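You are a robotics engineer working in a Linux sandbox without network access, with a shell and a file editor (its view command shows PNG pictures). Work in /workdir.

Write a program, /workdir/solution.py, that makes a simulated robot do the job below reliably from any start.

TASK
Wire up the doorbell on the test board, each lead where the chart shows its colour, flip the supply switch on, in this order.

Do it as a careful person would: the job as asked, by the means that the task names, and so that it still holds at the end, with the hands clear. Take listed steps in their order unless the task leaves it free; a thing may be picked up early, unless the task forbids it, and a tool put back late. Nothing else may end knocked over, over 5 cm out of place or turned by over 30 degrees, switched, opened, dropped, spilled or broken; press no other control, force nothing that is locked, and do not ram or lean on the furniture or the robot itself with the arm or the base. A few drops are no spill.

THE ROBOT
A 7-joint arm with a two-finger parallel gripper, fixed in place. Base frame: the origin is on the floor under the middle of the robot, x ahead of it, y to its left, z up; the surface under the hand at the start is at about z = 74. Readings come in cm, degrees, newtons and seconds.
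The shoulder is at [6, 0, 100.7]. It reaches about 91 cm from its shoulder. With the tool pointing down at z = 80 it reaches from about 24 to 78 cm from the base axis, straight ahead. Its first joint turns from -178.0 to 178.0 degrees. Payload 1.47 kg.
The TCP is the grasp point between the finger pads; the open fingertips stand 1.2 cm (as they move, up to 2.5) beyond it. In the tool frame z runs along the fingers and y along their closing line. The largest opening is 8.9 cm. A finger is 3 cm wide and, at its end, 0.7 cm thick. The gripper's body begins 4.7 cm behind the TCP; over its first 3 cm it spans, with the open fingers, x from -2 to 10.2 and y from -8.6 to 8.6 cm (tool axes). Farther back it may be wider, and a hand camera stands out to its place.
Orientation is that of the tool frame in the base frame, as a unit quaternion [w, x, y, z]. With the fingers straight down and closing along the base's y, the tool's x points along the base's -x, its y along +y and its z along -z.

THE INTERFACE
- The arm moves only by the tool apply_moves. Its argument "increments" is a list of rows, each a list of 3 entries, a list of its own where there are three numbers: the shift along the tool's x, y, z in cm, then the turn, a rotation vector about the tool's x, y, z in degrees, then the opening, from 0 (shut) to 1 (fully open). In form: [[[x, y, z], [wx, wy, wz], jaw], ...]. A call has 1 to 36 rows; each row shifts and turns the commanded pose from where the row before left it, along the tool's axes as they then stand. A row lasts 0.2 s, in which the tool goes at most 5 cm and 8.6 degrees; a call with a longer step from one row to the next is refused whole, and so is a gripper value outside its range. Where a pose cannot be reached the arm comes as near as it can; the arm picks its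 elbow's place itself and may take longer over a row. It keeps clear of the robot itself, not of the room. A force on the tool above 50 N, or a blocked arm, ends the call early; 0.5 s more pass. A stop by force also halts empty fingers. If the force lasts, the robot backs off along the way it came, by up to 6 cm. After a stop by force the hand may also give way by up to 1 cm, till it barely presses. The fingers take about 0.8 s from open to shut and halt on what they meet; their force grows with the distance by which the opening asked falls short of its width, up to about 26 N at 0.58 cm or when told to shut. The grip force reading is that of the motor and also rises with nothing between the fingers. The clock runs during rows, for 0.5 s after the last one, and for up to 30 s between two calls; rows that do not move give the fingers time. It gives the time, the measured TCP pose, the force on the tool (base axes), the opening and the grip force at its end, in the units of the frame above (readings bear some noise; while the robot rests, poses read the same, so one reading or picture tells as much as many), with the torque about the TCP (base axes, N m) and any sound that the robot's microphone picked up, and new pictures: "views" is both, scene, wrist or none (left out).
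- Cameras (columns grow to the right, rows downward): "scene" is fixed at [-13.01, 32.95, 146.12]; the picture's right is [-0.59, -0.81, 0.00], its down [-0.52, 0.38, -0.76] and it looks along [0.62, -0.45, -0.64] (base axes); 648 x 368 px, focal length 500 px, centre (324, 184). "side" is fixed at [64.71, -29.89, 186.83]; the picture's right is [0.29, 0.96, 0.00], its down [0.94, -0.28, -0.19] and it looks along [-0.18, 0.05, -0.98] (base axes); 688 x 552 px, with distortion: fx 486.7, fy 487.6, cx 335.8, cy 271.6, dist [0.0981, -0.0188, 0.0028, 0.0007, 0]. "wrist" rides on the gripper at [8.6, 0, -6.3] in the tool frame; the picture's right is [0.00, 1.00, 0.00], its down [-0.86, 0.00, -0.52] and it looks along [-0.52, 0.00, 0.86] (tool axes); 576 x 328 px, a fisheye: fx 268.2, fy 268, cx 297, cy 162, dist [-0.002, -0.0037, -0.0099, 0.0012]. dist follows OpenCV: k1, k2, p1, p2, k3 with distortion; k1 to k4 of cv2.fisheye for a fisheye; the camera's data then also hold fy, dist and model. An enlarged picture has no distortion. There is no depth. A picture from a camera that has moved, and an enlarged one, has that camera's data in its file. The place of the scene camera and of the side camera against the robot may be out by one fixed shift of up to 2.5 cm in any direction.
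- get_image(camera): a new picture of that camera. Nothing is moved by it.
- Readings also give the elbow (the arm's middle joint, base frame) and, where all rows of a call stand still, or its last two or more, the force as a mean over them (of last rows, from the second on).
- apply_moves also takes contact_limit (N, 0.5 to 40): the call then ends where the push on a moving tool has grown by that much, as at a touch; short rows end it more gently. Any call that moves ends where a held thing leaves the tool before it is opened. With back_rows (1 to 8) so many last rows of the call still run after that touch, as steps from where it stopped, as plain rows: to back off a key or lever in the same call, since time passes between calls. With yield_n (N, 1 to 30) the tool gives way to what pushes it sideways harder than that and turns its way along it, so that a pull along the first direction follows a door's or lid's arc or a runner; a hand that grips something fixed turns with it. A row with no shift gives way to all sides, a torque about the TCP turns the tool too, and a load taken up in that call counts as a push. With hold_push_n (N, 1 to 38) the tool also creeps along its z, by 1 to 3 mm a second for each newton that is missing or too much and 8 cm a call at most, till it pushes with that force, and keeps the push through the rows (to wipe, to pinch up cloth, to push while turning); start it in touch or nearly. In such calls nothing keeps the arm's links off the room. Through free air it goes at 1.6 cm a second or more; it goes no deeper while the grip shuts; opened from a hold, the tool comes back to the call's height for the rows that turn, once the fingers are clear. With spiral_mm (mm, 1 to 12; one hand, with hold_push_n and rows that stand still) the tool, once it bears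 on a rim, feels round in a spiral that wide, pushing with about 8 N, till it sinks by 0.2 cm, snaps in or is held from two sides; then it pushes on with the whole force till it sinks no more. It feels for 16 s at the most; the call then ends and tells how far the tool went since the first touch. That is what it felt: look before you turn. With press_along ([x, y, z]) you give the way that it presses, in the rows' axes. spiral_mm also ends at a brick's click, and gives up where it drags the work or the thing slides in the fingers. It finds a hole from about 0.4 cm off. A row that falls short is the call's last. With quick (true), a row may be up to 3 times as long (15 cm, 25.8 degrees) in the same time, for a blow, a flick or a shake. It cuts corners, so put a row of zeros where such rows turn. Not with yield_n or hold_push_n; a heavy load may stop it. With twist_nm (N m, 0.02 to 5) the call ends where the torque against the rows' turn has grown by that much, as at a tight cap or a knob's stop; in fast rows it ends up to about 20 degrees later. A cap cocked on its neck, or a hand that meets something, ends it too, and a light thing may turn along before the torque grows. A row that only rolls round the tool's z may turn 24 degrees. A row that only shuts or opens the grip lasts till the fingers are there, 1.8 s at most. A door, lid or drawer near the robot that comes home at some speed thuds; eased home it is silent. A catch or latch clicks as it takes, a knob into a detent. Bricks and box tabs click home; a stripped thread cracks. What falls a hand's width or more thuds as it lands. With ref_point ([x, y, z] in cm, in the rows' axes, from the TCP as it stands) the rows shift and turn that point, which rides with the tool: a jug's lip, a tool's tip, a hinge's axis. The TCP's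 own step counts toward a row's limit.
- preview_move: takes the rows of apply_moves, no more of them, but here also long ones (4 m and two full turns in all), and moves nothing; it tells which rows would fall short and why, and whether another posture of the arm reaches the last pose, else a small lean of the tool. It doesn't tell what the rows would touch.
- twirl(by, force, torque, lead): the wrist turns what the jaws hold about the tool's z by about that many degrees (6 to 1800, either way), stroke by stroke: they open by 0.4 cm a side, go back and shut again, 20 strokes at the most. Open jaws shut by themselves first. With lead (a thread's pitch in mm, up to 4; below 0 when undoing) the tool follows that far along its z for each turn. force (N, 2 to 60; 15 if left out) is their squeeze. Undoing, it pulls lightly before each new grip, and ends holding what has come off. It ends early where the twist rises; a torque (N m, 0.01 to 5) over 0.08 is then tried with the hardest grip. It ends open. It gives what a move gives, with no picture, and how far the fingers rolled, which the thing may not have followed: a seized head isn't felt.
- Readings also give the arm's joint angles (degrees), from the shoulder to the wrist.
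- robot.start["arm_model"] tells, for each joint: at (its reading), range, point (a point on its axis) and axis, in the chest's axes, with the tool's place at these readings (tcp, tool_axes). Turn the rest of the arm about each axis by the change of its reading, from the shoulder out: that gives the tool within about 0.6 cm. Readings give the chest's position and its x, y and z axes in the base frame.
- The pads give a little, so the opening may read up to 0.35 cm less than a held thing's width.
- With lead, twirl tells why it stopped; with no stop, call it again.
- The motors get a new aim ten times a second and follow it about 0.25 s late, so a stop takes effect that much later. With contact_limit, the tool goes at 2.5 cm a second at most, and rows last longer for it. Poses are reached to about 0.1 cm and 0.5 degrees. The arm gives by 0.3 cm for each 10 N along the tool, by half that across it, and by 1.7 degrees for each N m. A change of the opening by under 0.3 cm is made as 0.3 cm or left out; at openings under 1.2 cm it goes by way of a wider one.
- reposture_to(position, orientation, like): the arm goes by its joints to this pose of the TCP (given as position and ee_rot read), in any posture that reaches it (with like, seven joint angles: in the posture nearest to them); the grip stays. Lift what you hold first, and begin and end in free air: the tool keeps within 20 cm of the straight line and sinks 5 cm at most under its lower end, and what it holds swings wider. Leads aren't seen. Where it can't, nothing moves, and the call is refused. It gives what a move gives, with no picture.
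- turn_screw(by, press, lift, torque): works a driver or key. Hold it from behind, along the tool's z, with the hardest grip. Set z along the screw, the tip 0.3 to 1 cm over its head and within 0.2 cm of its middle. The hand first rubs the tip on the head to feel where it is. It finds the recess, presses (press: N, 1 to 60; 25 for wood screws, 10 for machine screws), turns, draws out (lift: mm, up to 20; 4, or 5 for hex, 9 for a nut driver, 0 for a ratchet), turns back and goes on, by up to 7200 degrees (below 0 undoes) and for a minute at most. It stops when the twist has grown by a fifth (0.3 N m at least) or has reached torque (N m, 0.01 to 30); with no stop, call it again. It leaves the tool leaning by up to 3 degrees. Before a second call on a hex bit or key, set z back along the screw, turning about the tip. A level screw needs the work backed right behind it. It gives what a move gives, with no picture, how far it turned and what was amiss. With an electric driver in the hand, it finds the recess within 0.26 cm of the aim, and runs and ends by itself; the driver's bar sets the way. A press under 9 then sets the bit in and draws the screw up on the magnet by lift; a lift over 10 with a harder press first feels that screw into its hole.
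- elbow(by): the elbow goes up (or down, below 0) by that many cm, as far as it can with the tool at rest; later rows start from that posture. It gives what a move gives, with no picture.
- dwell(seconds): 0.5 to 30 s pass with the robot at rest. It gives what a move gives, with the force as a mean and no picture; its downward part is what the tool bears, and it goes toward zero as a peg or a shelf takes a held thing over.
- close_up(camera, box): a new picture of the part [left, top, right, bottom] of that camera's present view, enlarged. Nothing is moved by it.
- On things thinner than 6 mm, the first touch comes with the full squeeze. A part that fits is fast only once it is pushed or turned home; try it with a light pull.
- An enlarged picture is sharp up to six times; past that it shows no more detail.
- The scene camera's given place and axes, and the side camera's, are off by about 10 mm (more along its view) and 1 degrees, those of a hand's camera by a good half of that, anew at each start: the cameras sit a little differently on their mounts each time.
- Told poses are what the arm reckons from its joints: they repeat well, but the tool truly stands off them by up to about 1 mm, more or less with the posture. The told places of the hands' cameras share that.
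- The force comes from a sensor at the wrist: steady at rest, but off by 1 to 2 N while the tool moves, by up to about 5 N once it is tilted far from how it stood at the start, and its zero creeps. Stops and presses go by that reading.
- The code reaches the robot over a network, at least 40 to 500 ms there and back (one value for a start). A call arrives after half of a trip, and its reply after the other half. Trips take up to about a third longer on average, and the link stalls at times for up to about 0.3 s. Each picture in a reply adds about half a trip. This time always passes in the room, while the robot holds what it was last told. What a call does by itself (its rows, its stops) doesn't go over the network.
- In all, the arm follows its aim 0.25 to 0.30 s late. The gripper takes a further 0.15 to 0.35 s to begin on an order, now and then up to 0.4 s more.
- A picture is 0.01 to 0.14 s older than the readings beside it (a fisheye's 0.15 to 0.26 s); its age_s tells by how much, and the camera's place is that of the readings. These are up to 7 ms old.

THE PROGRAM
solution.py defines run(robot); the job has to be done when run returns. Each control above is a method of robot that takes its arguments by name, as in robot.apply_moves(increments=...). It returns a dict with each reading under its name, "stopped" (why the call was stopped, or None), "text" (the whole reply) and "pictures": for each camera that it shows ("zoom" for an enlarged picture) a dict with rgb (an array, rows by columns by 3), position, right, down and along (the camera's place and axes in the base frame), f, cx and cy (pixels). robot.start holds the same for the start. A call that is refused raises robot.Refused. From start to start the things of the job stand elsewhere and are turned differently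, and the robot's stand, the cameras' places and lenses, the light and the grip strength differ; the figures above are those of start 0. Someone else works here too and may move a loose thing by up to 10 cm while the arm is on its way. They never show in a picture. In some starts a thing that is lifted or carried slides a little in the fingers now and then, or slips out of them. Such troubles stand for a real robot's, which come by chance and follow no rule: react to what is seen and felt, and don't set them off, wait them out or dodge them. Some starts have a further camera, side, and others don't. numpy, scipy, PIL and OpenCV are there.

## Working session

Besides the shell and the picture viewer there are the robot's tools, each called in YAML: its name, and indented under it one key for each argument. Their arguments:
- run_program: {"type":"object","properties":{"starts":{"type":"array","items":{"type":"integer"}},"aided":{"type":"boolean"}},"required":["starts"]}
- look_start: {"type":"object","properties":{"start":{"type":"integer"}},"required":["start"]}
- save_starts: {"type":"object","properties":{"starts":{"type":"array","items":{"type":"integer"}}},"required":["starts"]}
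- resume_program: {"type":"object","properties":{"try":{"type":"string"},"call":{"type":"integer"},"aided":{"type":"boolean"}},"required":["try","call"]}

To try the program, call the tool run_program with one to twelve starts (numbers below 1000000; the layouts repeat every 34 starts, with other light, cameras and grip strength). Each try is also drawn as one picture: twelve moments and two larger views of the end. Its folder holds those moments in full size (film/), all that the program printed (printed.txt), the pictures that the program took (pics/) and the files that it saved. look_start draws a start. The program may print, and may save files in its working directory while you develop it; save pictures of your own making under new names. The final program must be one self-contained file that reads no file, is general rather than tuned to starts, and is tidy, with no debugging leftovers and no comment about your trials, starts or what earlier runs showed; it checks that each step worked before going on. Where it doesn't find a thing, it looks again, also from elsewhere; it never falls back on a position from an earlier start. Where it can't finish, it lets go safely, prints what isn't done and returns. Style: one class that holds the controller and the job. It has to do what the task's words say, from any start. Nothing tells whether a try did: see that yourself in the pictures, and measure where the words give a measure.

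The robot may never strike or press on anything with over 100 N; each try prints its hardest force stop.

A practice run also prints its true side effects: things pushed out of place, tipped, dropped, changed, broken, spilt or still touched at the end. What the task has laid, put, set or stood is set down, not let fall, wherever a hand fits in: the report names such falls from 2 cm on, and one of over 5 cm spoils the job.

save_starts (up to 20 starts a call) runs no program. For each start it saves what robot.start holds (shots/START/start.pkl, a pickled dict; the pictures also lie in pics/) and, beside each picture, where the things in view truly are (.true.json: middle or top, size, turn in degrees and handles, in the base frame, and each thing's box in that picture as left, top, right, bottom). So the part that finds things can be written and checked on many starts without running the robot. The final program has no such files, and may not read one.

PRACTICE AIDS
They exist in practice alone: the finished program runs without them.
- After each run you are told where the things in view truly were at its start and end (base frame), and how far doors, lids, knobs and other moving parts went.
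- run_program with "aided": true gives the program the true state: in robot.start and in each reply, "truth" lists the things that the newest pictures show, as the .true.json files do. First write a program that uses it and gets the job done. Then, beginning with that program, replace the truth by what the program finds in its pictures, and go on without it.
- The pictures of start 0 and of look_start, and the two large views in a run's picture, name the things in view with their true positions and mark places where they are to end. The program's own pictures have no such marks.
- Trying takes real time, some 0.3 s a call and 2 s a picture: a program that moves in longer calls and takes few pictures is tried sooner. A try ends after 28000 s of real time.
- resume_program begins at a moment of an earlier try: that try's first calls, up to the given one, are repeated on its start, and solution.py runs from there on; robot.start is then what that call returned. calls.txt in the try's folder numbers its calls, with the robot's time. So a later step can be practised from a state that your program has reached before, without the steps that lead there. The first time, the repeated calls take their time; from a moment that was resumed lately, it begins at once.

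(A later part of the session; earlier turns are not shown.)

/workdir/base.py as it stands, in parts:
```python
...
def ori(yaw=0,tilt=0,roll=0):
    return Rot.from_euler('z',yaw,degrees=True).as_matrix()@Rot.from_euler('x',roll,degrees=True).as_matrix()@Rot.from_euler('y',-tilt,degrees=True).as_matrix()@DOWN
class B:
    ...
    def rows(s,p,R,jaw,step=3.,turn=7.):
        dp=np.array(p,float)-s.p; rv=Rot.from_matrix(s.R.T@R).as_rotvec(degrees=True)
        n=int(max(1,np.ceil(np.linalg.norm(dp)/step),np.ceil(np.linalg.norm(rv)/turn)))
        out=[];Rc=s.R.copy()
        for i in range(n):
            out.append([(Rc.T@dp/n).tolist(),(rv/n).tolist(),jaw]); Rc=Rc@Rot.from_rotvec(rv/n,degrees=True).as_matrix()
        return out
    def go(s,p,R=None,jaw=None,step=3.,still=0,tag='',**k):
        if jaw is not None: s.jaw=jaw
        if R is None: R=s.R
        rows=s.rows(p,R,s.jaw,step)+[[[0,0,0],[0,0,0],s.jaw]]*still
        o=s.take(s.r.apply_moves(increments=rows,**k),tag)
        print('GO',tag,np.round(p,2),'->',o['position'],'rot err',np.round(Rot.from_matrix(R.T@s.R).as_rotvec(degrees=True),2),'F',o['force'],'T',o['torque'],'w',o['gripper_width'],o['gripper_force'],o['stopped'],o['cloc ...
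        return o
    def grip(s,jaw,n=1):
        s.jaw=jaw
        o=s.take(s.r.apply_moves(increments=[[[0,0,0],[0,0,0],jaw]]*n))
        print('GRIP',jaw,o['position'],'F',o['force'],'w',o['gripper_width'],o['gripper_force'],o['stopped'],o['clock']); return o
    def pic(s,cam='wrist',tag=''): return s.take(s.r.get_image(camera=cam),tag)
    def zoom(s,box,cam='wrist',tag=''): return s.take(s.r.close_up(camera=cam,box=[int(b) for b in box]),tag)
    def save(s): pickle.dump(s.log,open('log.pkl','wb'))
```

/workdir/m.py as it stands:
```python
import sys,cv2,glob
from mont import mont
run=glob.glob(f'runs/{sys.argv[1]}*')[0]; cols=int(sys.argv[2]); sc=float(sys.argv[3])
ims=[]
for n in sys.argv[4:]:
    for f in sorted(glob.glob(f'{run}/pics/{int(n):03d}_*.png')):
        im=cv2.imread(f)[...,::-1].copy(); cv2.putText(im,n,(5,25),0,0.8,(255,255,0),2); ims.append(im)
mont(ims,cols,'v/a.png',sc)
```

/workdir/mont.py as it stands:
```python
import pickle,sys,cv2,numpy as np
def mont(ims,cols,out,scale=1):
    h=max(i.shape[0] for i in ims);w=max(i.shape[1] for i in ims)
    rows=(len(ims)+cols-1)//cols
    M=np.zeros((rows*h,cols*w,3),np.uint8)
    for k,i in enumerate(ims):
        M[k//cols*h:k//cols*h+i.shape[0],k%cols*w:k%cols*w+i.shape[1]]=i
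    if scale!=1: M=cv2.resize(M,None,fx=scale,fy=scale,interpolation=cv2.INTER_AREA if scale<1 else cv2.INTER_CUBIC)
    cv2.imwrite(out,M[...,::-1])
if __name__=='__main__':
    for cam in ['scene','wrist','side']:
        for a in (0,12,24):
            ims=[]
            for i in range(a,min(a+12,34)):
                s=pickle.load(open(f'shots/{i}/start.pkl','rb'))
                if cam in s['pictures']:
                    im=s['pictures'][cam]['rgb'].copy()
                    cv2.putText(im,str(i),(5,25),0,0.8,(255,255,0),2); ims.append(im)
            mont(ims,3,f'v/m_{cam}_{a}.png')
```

View /workdir/v/a.png

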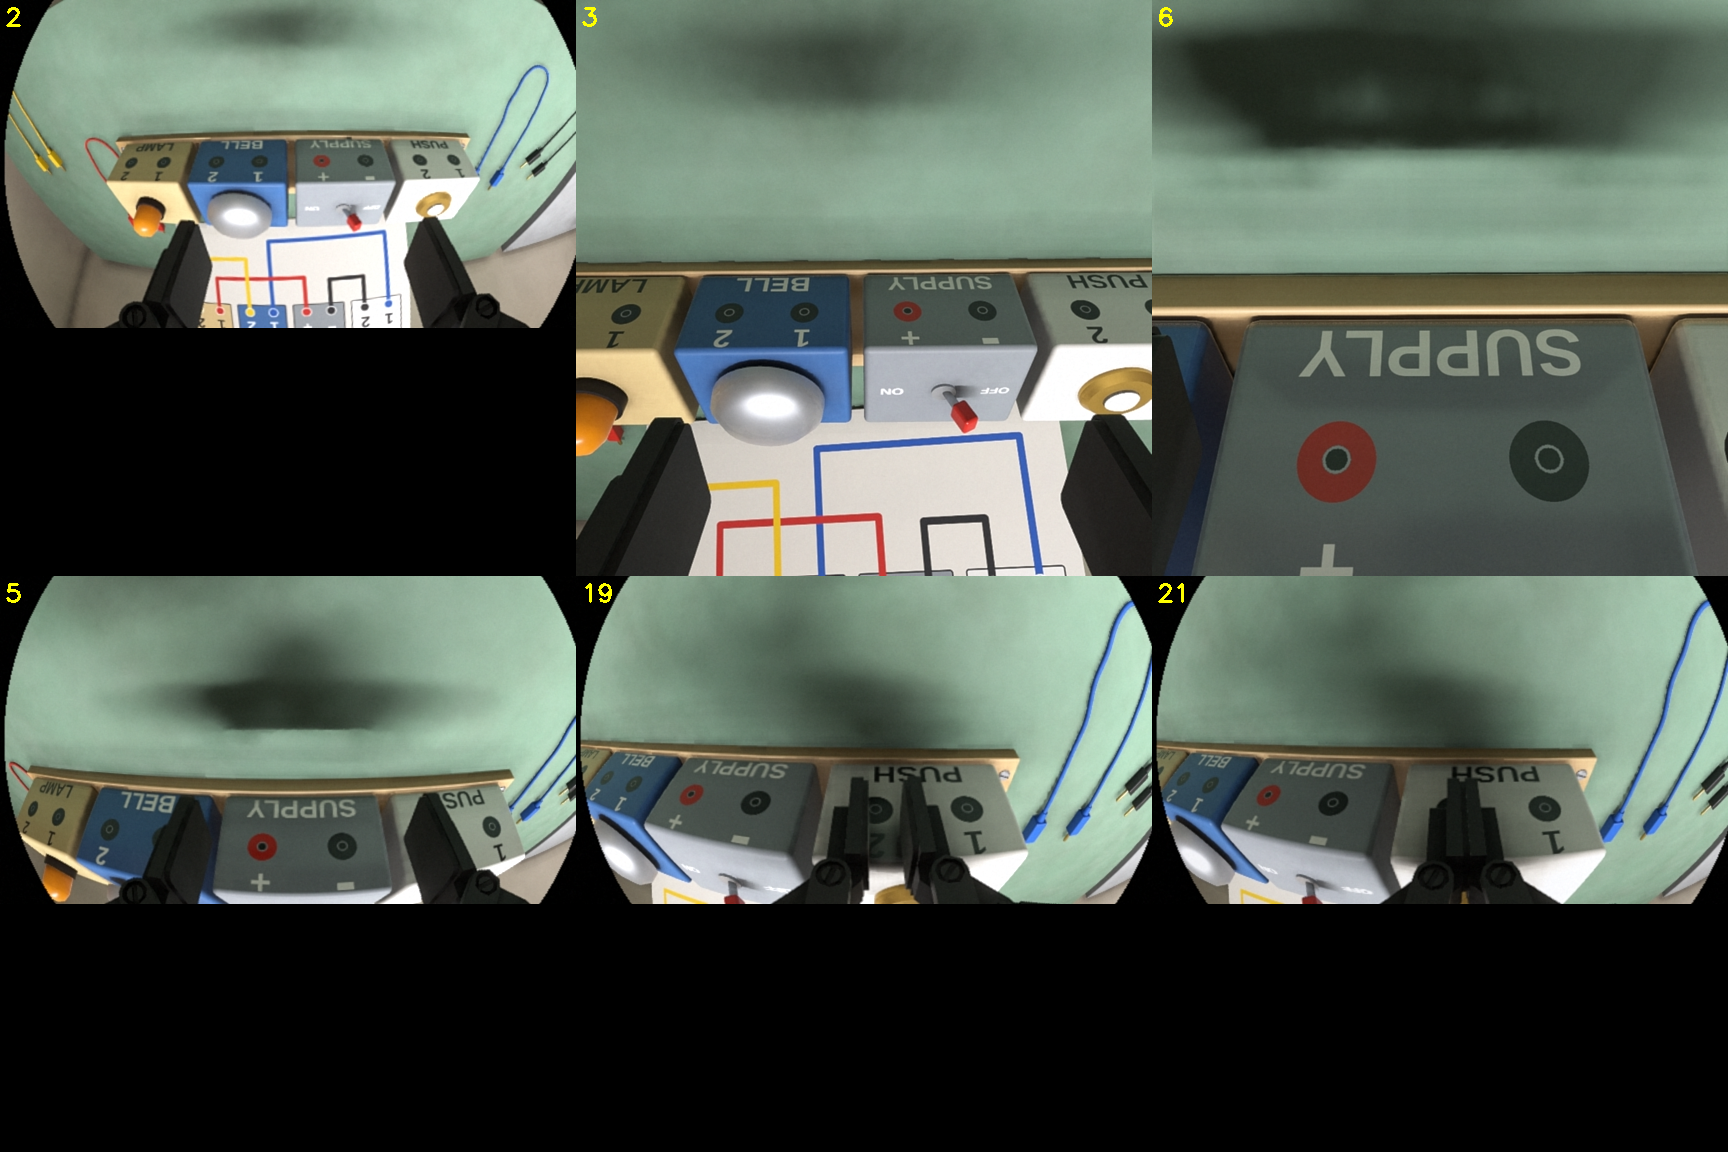

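```bash
cd /workdir; cat > kin.py <<'E'
import numpy as np,pickle
from scipy.spatial.transform import Rotation as Rot
from base import ori
class Arm:
    def __init__(s,start):
        m=start['arm_model']; C=np.array(start['chest axes']).T; c=np.array(start['chest position'])
        s.at=np.array(m['at']); s.lo,s.hi=np.array(m['range']).T
        s.pt=np.array(m['point'])@C.T+c; s.ax=np.array(m['axis'])@C.T; s.ax/=np.linalg.norm(s.ax,axis=1)[:,None]
        s.tcp=C@m['tcp']+c; s.R0=C@np.array(m['tool_axes']).T
    def fk(s,q):
        Rs=Rot.from_rotvec(s.ax*np.radians(q-s.at)[:,None]).as_matrix()
        R=np.eye(3);t=np.zeros(3);P=[];A=[]
        for i in range(7):
            P.append(R@s.pt[i]+t);A.append(R@s.ax[i])
            t=t+R@(s.pt[i]-Rs[i]@s.pt[i]);R=R@Rs[i]
        return R@s.tcp+t,R@s.R0,np.array(P),np.array(A)
    def ik(s,p,R,q,fix=None,it=40):
        q=np.array(q,float)
        for _ in range(it):
            pp,RR,P,A=s.fk(q)
            e=np.r_[(p-pp)/30,Rot.from_matrix(R@RR.T).as_rotvec()]
            if np.abs(e).max()<1e-4: return q
            J=np.r_[np.cross(A,pp-P).T/30,A.T]
            if fix is not None: J[:,fix]=0
            d=J.T@np.linalg.solve(J@J.T+1e-4*np.eye(6),e)
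            q+=np.degrees(d*min(1,.3/np.abs(d).max()))
        return None
if __name__=='__main__':
    for i in range(34):
        st=pickle.load(open(f'shots/{i}/start.pkl','rb')); print(i,st['position'],st['joint angles'],st['elbow'],list(st['pictures'])) if i<12 or len(st['pictures'])<3 else 0
    a=Arm(pickle.load(open('shots/0/start.pkl','rb')))
    print(np.round(a.fk(np.zeros(7))[0],2),np.round(a.fk(np.zeros(7))[2],2))
    for tilt in (0,15,30,45):
      for r in (25,30,35,40,45,50,55,60,65,68,70,72,75,78,81,84):
        q=a.ik(np.array([6+r,0,77.]),ori(0,tilt),[0,30,0,80,0,50,-180],fix=2,it=100)
        if q is None: print(tilt,r,None); break
        out=[]
        q0=q
        for j3 in range(0,-150,-5):
            q=a.ik(np.array([6+r,0,77.]),ori(0,tilt),np.r_[q[:2],j3,q[3:]],fix=2)
            if q is None: break
            if j3%20==0: out.append(f'{j3}:j7={q[6]:.0f},ez={a.fk(q)[2][3][2]:.0f}')
        if tilt==0 or r>70: print(tilt,r,np.round(q0),out)
E
python3 kin.py
```

```text
0 [39.16, 1.69, 107.09] [71.1, -47.8, -44.3, 124.4, -31.2, 93.3, -144.1] [3.29, -19.31, 123.21] ['scene', 'wrist', 'side']
1 [30.08, -30.27, 109.57] [-49.7, -17.5, -1.4, 113.7, -0.5, 83.8, 129.0] [3.42, 2.82, 130.22] ['scene', 'wrist', 'side']
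2 [44.94, 8.67, 106.02] [88.7, -37.0, -56.7, 116.1, -30.3, 86.7, -140.2] [10.0, -15.41, 125.79] ['scene', 'wrist', 'side']
3 [46.29, 23.78, 102.82] [30.2, -2.1, 0.4, 109.2, 0.0, 72.9, -149.4] [9.61, 2.1, 130.2] ['scene', 'wrist', 'side']
4 [41.31, 29.35, 109.64] [39.2, -3.6, 0.5, 99.7, 0.0, 83.9, -140.3] [8.59, 2.2, 130.3] ['scene', 'wrist', 'side']
5 [38.95, -31.14, 109.0] [-18.7, -5.2, -23.4, 102.0, -1.9, 82.8, 138.1] [7.4, -2.7, 130.28] ['scene', 'wrist', 'side']
6 [39.06, -3.0, 104.56] [66.8, -52.2, -47.3, 128.1, -35.6, 92.5, -148.5] [1.3, -20.8, 121.48] ['scene', 'wrist', 'side']
7 [45.19, 17.92, 106.29] [97.8, -23.4, -60.9, 110.5, -20.5, 81.9, -138.0] [11.78, -8.6, 128.59] ['scene', 'wrist', 'side']
8 [38.51, 37.01, 109.77] [48.6, 3.2, 0.1, 91.7, 0.0, 85.1, -131.3] [10.5, 5.19, 129.68] ['scene', 'wrist', 'side']
9 [42.6, -32.16, 106.01] [-38.4, 1.5, -3.0, 99.9, 0.1, 78.6, 138.6] [10.61, -4.0, 129.79] ['scene', 'wrist', 'side']
10 [39.69, 19.49, 107.58] [84.8, -26.0, -43.4, 116.2, -17.7, 83.6, -133.4] [8.71, -9.7, 128.7] ['scene', 'wrist', 'side']
11 [42.9, -4.46, 104.5] [73.7, -50.0, -54.6, 121.9, -39.0, 92.2, -150.1] [4.39, -20.89, 121.88] ['scene', 'wrist', 'side']
[-4.1200e+00 -1.0000e-02  1.8895e+02] [[ 6.0000e+00  0.0000e+00  1.0072e+02]
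 [ 6.0000e+00  0.0000e+00  1.0072e+02]
 [ 6.0000e+00 -0.0000e+00  1.3002e+02]
 [ 1.1240e+01 -0.0000e+00  1.3002e+02]
 [ 3.4900e+00  0.0000e+00  1.6427e+02]
 [ 3.4900e+00  0.0000e+00  1.6427e+02]
 [-4.1100e+00 -1.0000e-02  1.7397e+02]]
0 25 [   0.  -16.    0.  173.    0.   23. -180.] ['0:j7=-180,ez=130', '-20:j7=-171,ez=130', '-40:j7=-161,ez=130', '-60:j7=-150,ez=128', '-80:j7=-134,ez=121', '-100:j7=-140,ez=74', '-120:j7=-154,ez=72', '-140:j7=-164,ez=71']
0 30 [   0.   -6.    0.  164.    0.   22. -180.] ['0:j7=-180,ez=130', '-20:j7=-176,ez=130', '-40:j7=-171,ez=130', '-60:j7=-164,ez=130', '-80:j7=-149,ez=128']
0 35 [   0.    2.    0.  154.    0.   24. -180.] ['0:j7=-180,ez=130', '-20:j7=-181,ez=130', '-40:j7=-183,ez=130', '-60:j7=-187,ez=130', '-80:j7=-212,ez=127', '-100:j7=-230,ez=82', '-120:j7=-203,ez=73', '-140:j7=-191,ez=72']
0 40 [   0.   10.    0.  144.    0.   27. -180.] ['0:j7=-180,ez=129', '-20:j7=-186,ez=129', '-40:j7=-193,ez=128', '-60:j7=-205,ez=127', '-80:j7=-227,ez=118', '-100:j7=-230,ez=88', '-120:j7=-214,ez=76', '-140:j7=-199,ez=74']
0 45 [   0.   17.    0.  133.    0.   30. -180.] ['0:j7=-180,ez=127', '-20:j7=-188,ez=127', '-40:j7=-199,ez=126', '-60:j7=-213,ez=124', '-80:j7=-227,ez=113', '-100:j7=-229,ez=92', '-120:j7=-217,ez=80', '-140:j7=-203,ez=76']
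0 50 [   0.   24.    0.  122.    0.   35. -180.] ['0:j7=-180,ez=125', '-20:j7=-190,ez=125', '-40:j7=-202,ez=124', '-60:j7=-214,ez=120', '-80:j7=-225,ez=110', '-100:j7=-226,ez=94', '-120:j7=-217,ez=83', '-140:j7=-205,ez=79']
0 55 [   0.   31.    0.  109.    0.   40. -180.] ['0:j7=-180,ez=123', '-20:j7=-191,ez=123', '-40:j7=-202,ez=121', '-60:j7=-214,ez=117', '-80:j7=-222,ez=108', '-100:j7=-222,ez=96', '-120:j7=-215,ez=86', '-140:j7=-204,ez=82']
0 60 [   0.   39.    0.   95.    0.   45. -180.] ['0:j7=-180,ez=120', '-20:j7=-191,ez=120', '-40:j7=-202,ez=118', '-60:j7=-211,ez=113', '-80:j7=-217,ez=106', '-100:j7=-218,ez=97', '-120:j7=-212,ez=90', '-140:j7=-203,ez=85']
0 65 [  -0.   49.    0.   79.    0.   53. -180.] ['0:j7=-180,ez=116', '-20:j7=-190,ez=116', '-40:j7=-200,ez=113', '-60:j7=-207,ez=110', '-80:j7=-211,ez=104', '-100:j7=-211,ez=98', '-120:j7=-208,ez=93', '-140:j7=-200,ez=89']
0 68 [  -0.   56.    0.   66.    0.   59. -180.] ['0:j7=-180,ez=113', '-20:j7=-189,ez=112', '-40:j7=-197,ez=110', '-60:j7=-203,ez=107', '-80:j7=-207,ez=103', '-100:j7=-207,ez=99', '-120:j7=-204,ez=95', '-140:j7=-198,ez=92']
0 70 [  -0.   62.    0.   55.    0.   64. -180.] ['0:j7=-180,ez=110', '-20:j7=-188,ez=109', '-40:j7=-195,ez=108', '-60:j7=-200,ez=105', '-80:j7=-202,ez=103', '-100:j7=-202,ez=100', '-120:j7=-200,ez=97', '-140:j7=-195,ez=95']
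0 72 [  -0.   71.    0.   37.    0.   72. -180.] ['0:j7=-180,ez=105', '-20:j7=-186,ez=105', '-40:j7=-190,ez=104', '-60:j7=-193,ez=103', '-80:j7=-195,ez=102', '-100:j7=-195,ez=101', '-120:j7=-193,ez=100', '-140:j7=-190,ez=99']
0 75 None
15 72 [  -0.   53.    0.   75.    0.   37. -180.] ['0:j7=-180,ez=114', '-20:j7=-193,ez=113', '-40:j7=-203,ez=111', '-60:j7=-210,ez=107', '-80:j7=-212,ez=103', '-100:j7=-210,ez=97', '-120:j7=-205,ez=92', '-140:j7=-197,ez=88']
15 75 [  -0.   61.    0.   61.    0.   43. -180.] ['0:j7=-180,ez=110', '-20:j7=-191,ez=110', '-40:j7=-199,ez=108', '-60:j7=-204,ez=105', '-80:j7=-206,ez=102', '-100:j7=-205,ez=98', '-120:j7=-201,ez=94', '-140:j7=-195,ez=92']
15 78 [  -0.   73.    0.   38.    0.   54. -180.] ['0:j7=-180,ez=104', '-20:j7=-187,ez=104', '-40:j7=-192,ez=103', '-60:j7=-195,ez=101', '-80:j7=-196,ez=100', '-100:j7=-196,ez=99', '-120:j7=-194,ez=98', '-140:j7=-190,ez=97']
15 81 None
30 72 [   0.   48.    0.   92.    0.    9. -180.] ['0:j7=-180,ez=116', '-20:j7=-211,ez=115', '-40:j7=-223,ez=112', '-60:j7=-226,ez=108', '-80:j7=-224,ez=101', '-100:j7=-216,ez=92', '-120:j7=-206,ez=86', '-140:j7=-196,ez=82']
30 75 [  -0.   54.    0.   82.    0.   14. -180.] ['0:j7=-180,ez=114', '-20:j7=-205,ez=113', '-40:j7=-217,ez=110', '-60:j7=-221,ez=106', '-80:j7=-219,ez=101', '-100:j7=-214,ez=94', '-120:j7=-205,ez=88', '-140:j7=-196,ez=84']
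30 78 [  -0.   60.    0.   71.    0.   20. -180.] ['0:j7=-180,ez=111', '-20:j7=-200,ez=110', '-40:j7=-211,ez=108', '-60:j7=-215,ez=104', '-80:j7=-214,ez=100', '-100:j7=-210,ez=95', '-120:j7=-203,ez=91', '-140:j7=-196,ez=87']
30 81 [  -0.   68.    0.   55.    0.   27. -180.] ['0:j7=-180,ez=107', '-20:j7=-194,ez=106', '-40:j7=-203,ez=104', '-60:j7=-207,ez=102', '-80:j7=-207,ez=99', '-100:j7=-205,ez=96', '-120:j7=-200,ez=93', '-140:j7=-194,ez=91']
30 84 None
45 72 [   0.   50.    0.  101.    0.  -16. -180.] ['0:j7=-180,ez=115', '-20:j7=-123,ez=114', '-40:j7=-90,ez=112', '-60:j7=-74,ez=107', '-80:j7=-60,ez=102', '-100:j7=-46,ez=96', '-120:j7=-33,ez=92', '-140:j7=-21,ez=90']
45 75 [   0.   55.    0.   92.    0.  -12. -180.] ['0:j7=-180,ez=113']
45 78 [   0.   59.    0.   82.    0.   -7. -180.] ['0:j7=-180,ez=111']
45 81 [  -0.   65.    0.   71.   -0.   -1. -180.] ['0:j7=-180,ez=108', '-20:j7=-225,ez=107', '-40:j7=-230,ez=105', '-60:j7=-229,ez=102', '-80:j7=-223,ez=97', '-100:j7=-215,ez=92', '-120:j7=-205,ez=88', '-140:j7=-196,ez=85']
45 84 [  -0.   73.    0.   56.    0.    7. -180.] ['0:j7=-180,ez=104', '-20:j7=-208,ez=103', '-40:j7=-216,ez=101', '-60:j7=-217,ez=99', '-80:j7=-215,ez=97', '-100:j7=-210,ez=94', '-120:j7=-203,ez=91', '-140:j7=-195,ez=88']
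```

```bash
cd /workdir; cat base.py > solution.py; cat >> solution.py <<'E'
def run(robot):
    b=B(robot)
    try:
        S=2
        for p,y,t,r in [([42,-10,95],0,15,0),([44,-10,90],-35,20,0),([46,-12,92],-60,10,0),([46,-10,90],-10,40,0),([46,-8,88],-15,15,20),([44,-10,88],-15,15,-20),([44,-8,83],0,0,0),([44,2,83],0,0,0),([44,-18,83],-10,0,0),([45,-10,88],-10,-12,0)]:
            b.go(p,ori(y,t,r),tag='cal',still=S); b.pic(tag='calpic')
            b.zoom([117,60,477,327],tag='calzoom')
        b.go([46,-10,105],ori(-10,50),tag='chart',still=S); b.pic(); b.zoom([147,0,447,300])
        b.go([42,8,90],ori(0,0),still=S)
        print(robot.preview_move(increments=b.rows([90,8,80],ori(0,0),1,step=20))) 
        print(robot.preview_move(increments=b.rows([42,8,90],ori(120,0),1,turn=30))) 
        print(robot.preview_move(increments=b.rows([45,8,90],ori(0,0),1,turn=30))) 
        b.go([36,4,82],ori(0,0),still=S)
        for j in (1,0.35,0.15,0):
            b.grip(j,2); b.pic(tag='fing'); b.zoom([117,160,477,327] if j==1 else [217,168,377,328],tag='fingzoom')
        b.grip(0.35)
        b.go([40,4,78]);
        o=b.go([40,4,75.5],step=.1,contact_limit=4); print(o['text'])
        for z in (76.6,76.5,76.4,76.3): b.go([40,4,z],step=.1,still=3)
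        b.go([40,4,88]);
        b.go([62.1,13.9,88],ori(0,0),still=S); b.pic()
        b.go([62.1,13.9,80],ori(0,0),still=S); b.pic()
        o=b.zoom([237,110,357,230])
        o=b.go([62.1,13.9,76.65],step=.3,contact_limit=4); print(o['text'])
        b.pic()
        b.grip(0); b.pic(); b.zoom([247,180,347,280])
        b.zoom([160,200,230,270],'scene')
        b.go([62.1,13.9,80.5]); b.pic()
        b.zoom([247,180,347,280]); b.pic('scene')
        b.go([46,13.9,80.5]); b.pic('scene')
        b.go([46,2.5,80.5],still=S); b.pic('scene'); b.pic()
        b.zoom([247,170,347,270])
        b.pic('side')
    finally: b.save()
E
```

```text
(no output)
```

run_program:
  starts: [0]
  aided: true

```text
start 0: the program ran to its end; ended at 72 s after 80 calls; force stops 0; side effects: blue patch b is still touched; picture: runs/004_start0/film.png
truly, at the start (base frame, cm): patch lead middle [47.6, 36.7, 74.3]; banana plug middle [60.2, 31.8, 74.6], turned -125.0 degrees; banana plug middle [56.7, 26.7, 74.6], turned -125.0 degrees; patch lead middle [48.9, 17.1, 74.3]; banana plug middle [62.2, 20.1, 74.6], turned -90.0 degrees; banana plug middle [62.1, 13.9, 74.6], turned -90.0 degrees; patch lead middle [61.5, -45.2, 74.3]; banana plug middle [75.0, -42.5, 74.6], turned -96.0 degrees; banana plug middle [74.3, -48.7, 74.6], turned -96.0 degrees; patch lead middle [43.7, -63.9, 74.3]; banana plug middle [56.0, -58.4, 74.6], turned -79.0 degrees; banana plug middle [57.2, -64.5, 74.6], turned -79.0 degrees; supply switch middle [56.7, -9.3, 84.0], turned to -26.0 degrees (shut -26.0, open 26.0)
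truly, at the end (base frame, cm): patch lead middle [47.6, 36.7, 74.3]; banana plug middle [60.2, 31.8, 74.6], turned -125.0 degrees; banana plug middle [56.7, 26.7, 74.6], turned -125.0 degrees; patch lead middle [43.3, 14.8, 75.2]; banana plug middle [61.8, 20.0, 74.6], turned -89.0 degrees; banana plug middle [46.1, 2.5, 78.6], turned -90.0 degrees; patch lead middle [61.5, -45.2, 74.3]; banana plug middle [75.0, -42.5, 74.6], turned -96.0 degrees; banana plug middle [74.3, -48.7, 74.6], turned -96.0 degrees; patch lead middle [43.7, -63.9, 74.3]; banana plug middle [56.0, -58.4, 74.6], turned -79.0 degrees; banana plug middle [57.2, -64.5, 74.6], turned -79.0 degrees; supply switch middle [56.7, -9.3, 84.0], turned to -26.0 degrees (shut -26.0, open 26.0); wiring chart middle [81.1, -16.6, 87.3], turned -83.0 degrees
truly, parts that move: supply switch turns from -26 (shut) to 26 (open) degrees: -26 at the start, -26 to -26 on the way, -26 at the end
es on the row's line, as far along as the tool got
GO  [40.   4.  76.6] -> [40.03, 4.02, 76.61] rot err [0. 0. 0.] F [0.1, 0.0, -0.2] T [-0.01, 0.01, -0.01] w 3.08 0.1 None 48.4 [98.2, -26.9, -98.9, 151.6, -50.8, 35.1, -136.7]
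GO  [40.   4.  76.5] -> [40.02, 4.03, 76.5] rot err [0. 0. 0.] F [-0.2, -0.3, -0.6] T [0.03, -0.02, -0.01] w 3.08 0.1 None 50.0 [98.6, -26.9, -99.4, 151.5, -51.0, 34.9, -136.6]
GO  [40.   4.  76.4] -> [40.02, 4.01, 76.5] rot err [-0.11 -0.11  0.  ] F [0.6, 0.9, 2.5] T [0.03, 0.01, -0.01] w 3.08 0.0 None 51.7 [98.5, -26.8, -99.4, 151.6, -51.1, 34.8, -136.6]
GO  [40.   4.  76.3] -> [40.02, 4.02, 76.49] rot err [ 0.11  0.   -0.  ] F [-0.8, -0.5, 8.8] T [0.02, 0.03, 0.0] w 3.12 0.7 None 53.5 [98.6, -26.8, -99.5, 151.6, -51.1, 34.8, -136.6]
GO  [40  4 88] -> [39.92, 3.96, 87.76] rot err [-0.11 -0.11  0.  ] F [0.1, -0.6, -0.3] T [0.09, 0.01, -0.01] w 3.08 0.0 None 55.0 [72.3, -38.6, -63.6, 148.0, -40.7, 58.7, -141.4]
GO  [62.1 13.9 88. ] -> [62.06, 13.93, 87.77] rot err [0.   0.46 0.  ] F [0.4, -0.3, -0.3] T [0.05, 0.06, -0.01] w 3.08 0.1 None 57.8 [146.5, -43.4, -117.9, 95.2, -40.9, 67.6, -141.0]
GO  [62.1 13.9 80. ] -> [62.1, 13.92, 80.04] rot err [0. 0. 0.] F [-0.1, 0.0, -0.1] T [0.0, -0.02, -0.01] w 3.08 0.2 None 59.7 [149.1, -49.0, -123.8, 98.5, -46.9, 59.1, -137.8]
GO  [62.1  13.9  76.65] -> [62.09, 13.87, 76.6] rot err [0. 0. 0.] F [0.3, 0.1, -0.3] T [-0.03, 0.05, 0.0] w 3.08 0.1 None 63.1 [151.1, -51.6, -127.3, 98.7, -49.0, 55.7, -136.8]
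clock: 63.1
position: [62.09, 13.87, 76.6]
ee_rot: [0.0, 0.0, 1.0, 0.0]
force: [0.3, 0.1, -0.3]
torque: [-0.03, 0.05, 0.0]
gripper_width: 3.08
gripper_force: 0.1
joint angles: [151.1, -51.6, -127.3, 98.7, -49.0, 55.7, -136.8]
elbow: [29.9, -8.43, 116.41]
joints allow a turn about the tool's z of: [330.0, -40.0]
chest position: [0.0, 0.0, 100.72]
chest axes: [[1.0, 0.0, 0.0], [0.0, 1.0, 0.0], [0.0, 0.0, 1.0]]
GRIP 0 [62.1, 13.87, 76.63] F [0.2, -0.3, -0.2] w 1.32 26.5 None 64.7
GO  [62.1 13.9 80.5] -> [62.1, 13.84, 80.51] rot err [0. 0. 0.] F [0.3, 0.1, -0.5] T [-0.03, 0.04, -0.01] w 1.32 25.4 None 66.3 [148.9, -48.6, -123.5, 98.4, -46.5, 59.6, -138.0]
GO  [46.  13.9 80.5] -> [45.99, 13.91, 80.5] rot err [0. 0. 0.] F [0.2, 0.1, -0.4] T [-0.02, 0.01, 0.0] w 1.32 25.9 None 68.8 [124.8, -28.3, -105.9, 135.6, -41.1, 43.9, -131.1]
GO  [46.   2.5 80.5] -> [46.05, 2.52, 80.49] rot err [0. 0. 0.] F [0.5, -0.1, -0.3] T [0.02, 0.06, 0.0] w 1.32 25.6 None 70.8 [101.9, -27.7, -99.7, 140.1, -42.0, 43.1, -145.7]
```

```bash
cd /workdir; ls runs; ls runs/004*/pics | grep png | tr '\n' ' '; grep -a "^{" runs/004*/printed.txt | cut -c1-900
```

```text
003_start0
004_start0
000_scene.png 000_side.png 000_wrist.png 002_wrist.png 003_zoom.png 005_wrist.png 006_zoom.png 009_wrist.png 010_zoom.png 013_wrist.png 014_zoom.png 016_wrist.png 017_zoom.png 019_wrist.png 021_zoom.png 023_wrist.png 024_zoom.png 026_wrist.png 027_zoom.png 030_wrist.png 031_zoom.png 033_wrist.png 034_zoom.png 037_wrist.png 038_zoom.png 046_wrist.png 047_zoom.png 049_wrist.png 050_zoom.png 053_wrist.png 054_zoom.png 056_wrist.png 057_zoom.png 069_wrist.png 072_wrist.png 073_zoom.png 075_wrist.png 077_wrist.png 079_zoom.png 080_zoom.png 082_wrist.png 083_zoom.png 084_scene.png 086_scene.png 088_scene.png 089_wrist.png 090_zoom.png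 091_side.png {'stopped': None, 'text': 'would fall short: row 3 (row 3: joint 1 at its end (1 is at the shoulder); short by 12.7 cm and 0.0 degrees; no clear posture reaches the last pose from here)', 'would fall short': 'row 3 (row 3: joint 1 at its end (1 is at the shoulder); short by 12.7 cm and 0.0 degrees; no clear posture reaches the last pose from here)', 'truth': [{'name': 'patch lead', 'centre': [47.6, 36.7, 74.3], 'corners': [[42.8, 43.5, 74.2], [39.5, 39.8, 74.2], [54.4, 28.2, 74.6], [57.9, 33.3, 74.6]], 'top_z': 74.6}, {'name': 'banana plug', 'centre': [60.2, 31.8, 74.6], 'size': [1.3, 1.3, 6.0], 'yaw': -125.0, 'tilt': 90, 'foot_top_z': [74.0, 75.3]}, {'name': 'banana plug', 'centre': [56.7, 26.7, 74.6], 'size': [1.3, 1.3, 6.0], 'yaw': -125.0, 'tilt': 90, 'foot_top_z': [74.0, 75.3]}, {'name': 'patch lead', 'centre': [48.9, 17.1, 74.3], 'corners': [[59.4, 20.1, 74.6], [40.8, 19.6, 74.2], [
{'stopped': None, 'text': 'would fall short: row 3, 4, 5 (row 3: joint 2, 7 at its end (1 is at the shoulder); short by 0.1 cm and 4.0 degrees; another posture of the arm reaches the last pose)', 'would fall short': 'row 3, 4, 5 (row 3: joint 2, 7 at its end (1 is at the shoulder); short by 0.1 cm and 4.0 degrees; another posture of the arm reaches the last pose)', 'truth': [{'name': 'patch lead', 'centre': [47.6, 36.7, 74.3], 'corners': [[42.8, 43.5, 74.2], [39.5, 39.8, 74.2], [54.4, 28.2, 74.6], [57.9, 33.3, 74.6]], 'top_z': 74.6}, {'name': 'banana plug', 'centre': [60.2, 31.8, 74.6], 'size': [1.3, 1.3, 6.0], 'yaw': -125.0, 'tilt': 90, 'foot_top_z': [74.0, 75.3]}, {'name': 'banana plug', 'centre': [56.7, 26.7, 74.6], 'size': [1.3, 1.3, 6.0], 'yaw': -125.0, 'tilt': 90, 'foot_top_z': [74.0, 75.3]}, {'name': 'patch lead', 'centre': [48.9, 17.1, 74.3], 'corners': [[59.4, 20.1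, 74.6], [40.8
{'stopped': None, 'text': 'every row is in reach', 'every row is in reach': '', 'truth': [{'name': 'patch lead', 'centre': [47.6, 36.7, 74.3], 'corners': [[42.8, 43.5, 74.2], [39.5, 39.8, 74.2], [54.4, 28.2, 74.6], [57.9, 33.3, 74.6]], 'top_z': 74.6}, {'name': 'banana plug', 'centre': [60.2, 31.8, 74.6], 'size': [1.3, 1.3, 6.0], 'yaw': -125.0, 'tilt': 90, 'foot_top_z': [74.0, 75.3]}, {'name': 'banana plug', 'centre': [56.7, 26.7, 74.6], 'size': [1.3, 1.3, 6.0], 'yaw': -125.0, 'tilt': 90, 'foot_top_z': [74.0, 75.3]}, {'name': 'patch lead', 'centre': [48.9, 17.1, 74.3], 'corners': [[59.4, 20.1, 74.6], [40.8, 19.6, 74.2], [40.6, 15.2, 74.2], [59.3, 13.9, 74.6]], 'top_z': 74.6}, {'name': 'banana plug', 'centre': [62.2, 20.1, 74.6], 'size': [1.3, 1.3, 6.0], 'yaw': -90.0, 'tilt': 90, 'foot_top_z': [74.0, 75.3]}, {'name': 'banana plug', 'centre': [62.1, 13.9, 74.6], 'size': [1.3, 1.3, 6.0], 'ya
```

```bash
cd /workdir; grep -a "^GO" runs/004*/printed.txt | head -16 | cut -c1-260; python3 m.py 004 3 0.9 38 47 50 54 73 79 80 83 90; cp v/a.png v/b.png;  python3 m.py 004 3 0.9 37 69 72 75 77 89 84 86 88
```

```text
GO cal [ 42 -10  95] -> [42.03, -9.95, 94.96] rot err [ 0.1   0.07 -0.13] F [0.0, 0.3, 0.1] T [-0.07, -0.01, -0.02] w 8.88 0.0 None 2.2 [55.8, -64.5, -59.8, 145.6, -58.6, 71.0, -152.2]
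GO cal [ 44 -10  90] -> [44.01, -10.03, 90.08] rot err [-0.27 -0.07  0.15] F [-0.2, -0.4, -0.2] T [0.04, -0.04, 0.0] w 8.88 0.1 None 4.8 [56.9, -49.1, -64.8, 149.8, -69.2, 58.0, -107.9]
GO cal [ 46 -12  92] -> [45.96, -11.94, 91.99] rot err [-0.04  0.08 -0.12] F [0.0, -0.4, 0.0] T [0.05, 0.0, -0.02] w 8.88 0.0 None 7.0 [66.2, -40.4, -70.5, 135.3, -52.4, 65.8, -95.7]
GO cal [ 46 -10  90] -> [46.0, -10.02, 89.93] rot err [0.31 0.42 0.01] F [-0.1, 0.0, -0.2] T [-0.03, -0.03, -0.05] w 8.88 0.1 None 10.2 [49.0, -56.1, -74.1, 158.2, -100.9, 37.0, -118.7]
GO cal [46 -8 88] -> [46.01, -7.98, 88.02] rot err [-0.17 -0.32 -0.03] F [0.1, -0.4, 0.2] T [0.03, 0.02, 0.01] w 8.88 0.1 None 12.6 [60.4, -62.5, -80.9, 146.8, -60.8, 47.4, -139.9]
GO cal [ 44 -10  88] -> [44.04, -10.06, 88.08] rot err [ 0.02 -0.16 -0.2 ] F [-0.2, -0.1, 0.0] T [0.01, -0.04, -0.03] w 8.88 0.1 None 15.2 [65.9, -36.6, -67.4, 146.9, -69.4, 62.5, -124.4]
GO cal [44 -8 83] -> [43.94, -8.04, 82.94] rot err [-0.11  0.23  0.23] F [-0.2, -0.3, -0.2] T [0.04, -0.04, 0.0] w 8.88 0.1 None 17.4 [77.4, -47.1, -86.8, 139.8, -56.9, 60.5, -150.4]
GO cal [44  2 83] -> [44.01, 2.06, 83.03] rot err [ 0.23 -0.23 -0.23] F [0.5, -0.5, -0.3] T [0.06, 0.05, 0.0] w 8.88 0.2 None 19.6 [89.9, -43.5, -85.3, 141.9, -54.7, 57.5, -136.9]
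GO cal [ 44 -18  83] -> [43.93, -18.03, 82.88] rot err [-0.1   0.12 -0.02] F [-0.2, -0.5, -0.3] T [0.07, -0.03, -0.01] w 8.88 0.1 None 22.4 [71.2, -48.6, -91.5, 133.3, -57.9, 62.1, -154.3]
GO cal [ 45 -10  88] -> [45.0, -9.98, 88.03] rot err [ 0.1  -0.14  0.16] F [-0.2, -0.2, -0.1] T [0.03, -0.03, -0.01] w 8.88 0.1 None 24.5 [85.6, -43.9, -88.1, 123.9, -42.3, 77.8, -149.9]
GO chart [ 46 -10 105] -> [46.08, -10.09, 104.98] rot err [0.08 0.22 0.09] F [0.2, -0.2, -0.3] T [-0.03, -0.02, -0.06] w 8.88 0.1 None 27.7 [40.5, -66.7, -49.6, 155.3, -80.0, 44.3, -131.2]
GO  [42  8 90] -> [41.98, 8.06, 90.05] rot err [ 0.   -0.11  0.  ] F [0.1, -0.5, -0.1] T [0.07, 0.0, 0.0] w 8.88 0.2 None 30.7 [82.1, -35.0, -64.8, 141.4, -36.6, 60.7, -138.2]
GO  [36  4 82] -> [35.98, 4.06, 81.97] rot err [0. 0. 0.] F [0.1, -0.5, 0.0] T [0.08, 0.01, -0.01] w 8.88 0.0 None 32.9 [70.4, -37.4, -68.4, 158.2, -48.3, 49.2, -136.9]
GO  [40  4 78] -> [39.97, 3.97, 78.06] rot err [0.   0.23 0.  ] F [-0.1, 0.1, -0.1] T [-0.02, -0.01, 0.0] w 3.08 0.1 None 42.6 [92.3, -27.5, -92.0, 151.7, -48.4, 38.1, -138.4]
GO  [40.   4.  75.5] -> [39.95, 3.9, 76.5] rot err [ 0.   -0.23  0.  ] F [0.0, -0.4, 0.3] T [0.01, 0.01, -0.02] w 3.08 0.2 stopped in row 18: the force on the tool changed by as much as was asked; the commanded pose now lies on the row's line, as far along as 
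GO  [40.   4.  76.6] -> [40.03, 4.02, 76.61] rot err [0. 0. 0.] F [0.1, 0.0, -0.2] T [-0.01, 0.01, -0.01] w 3.08 0.1 None 48.4 [98.2, -26.9, -98.9, 151.6, -50.8, 35.1, -136.7]
```

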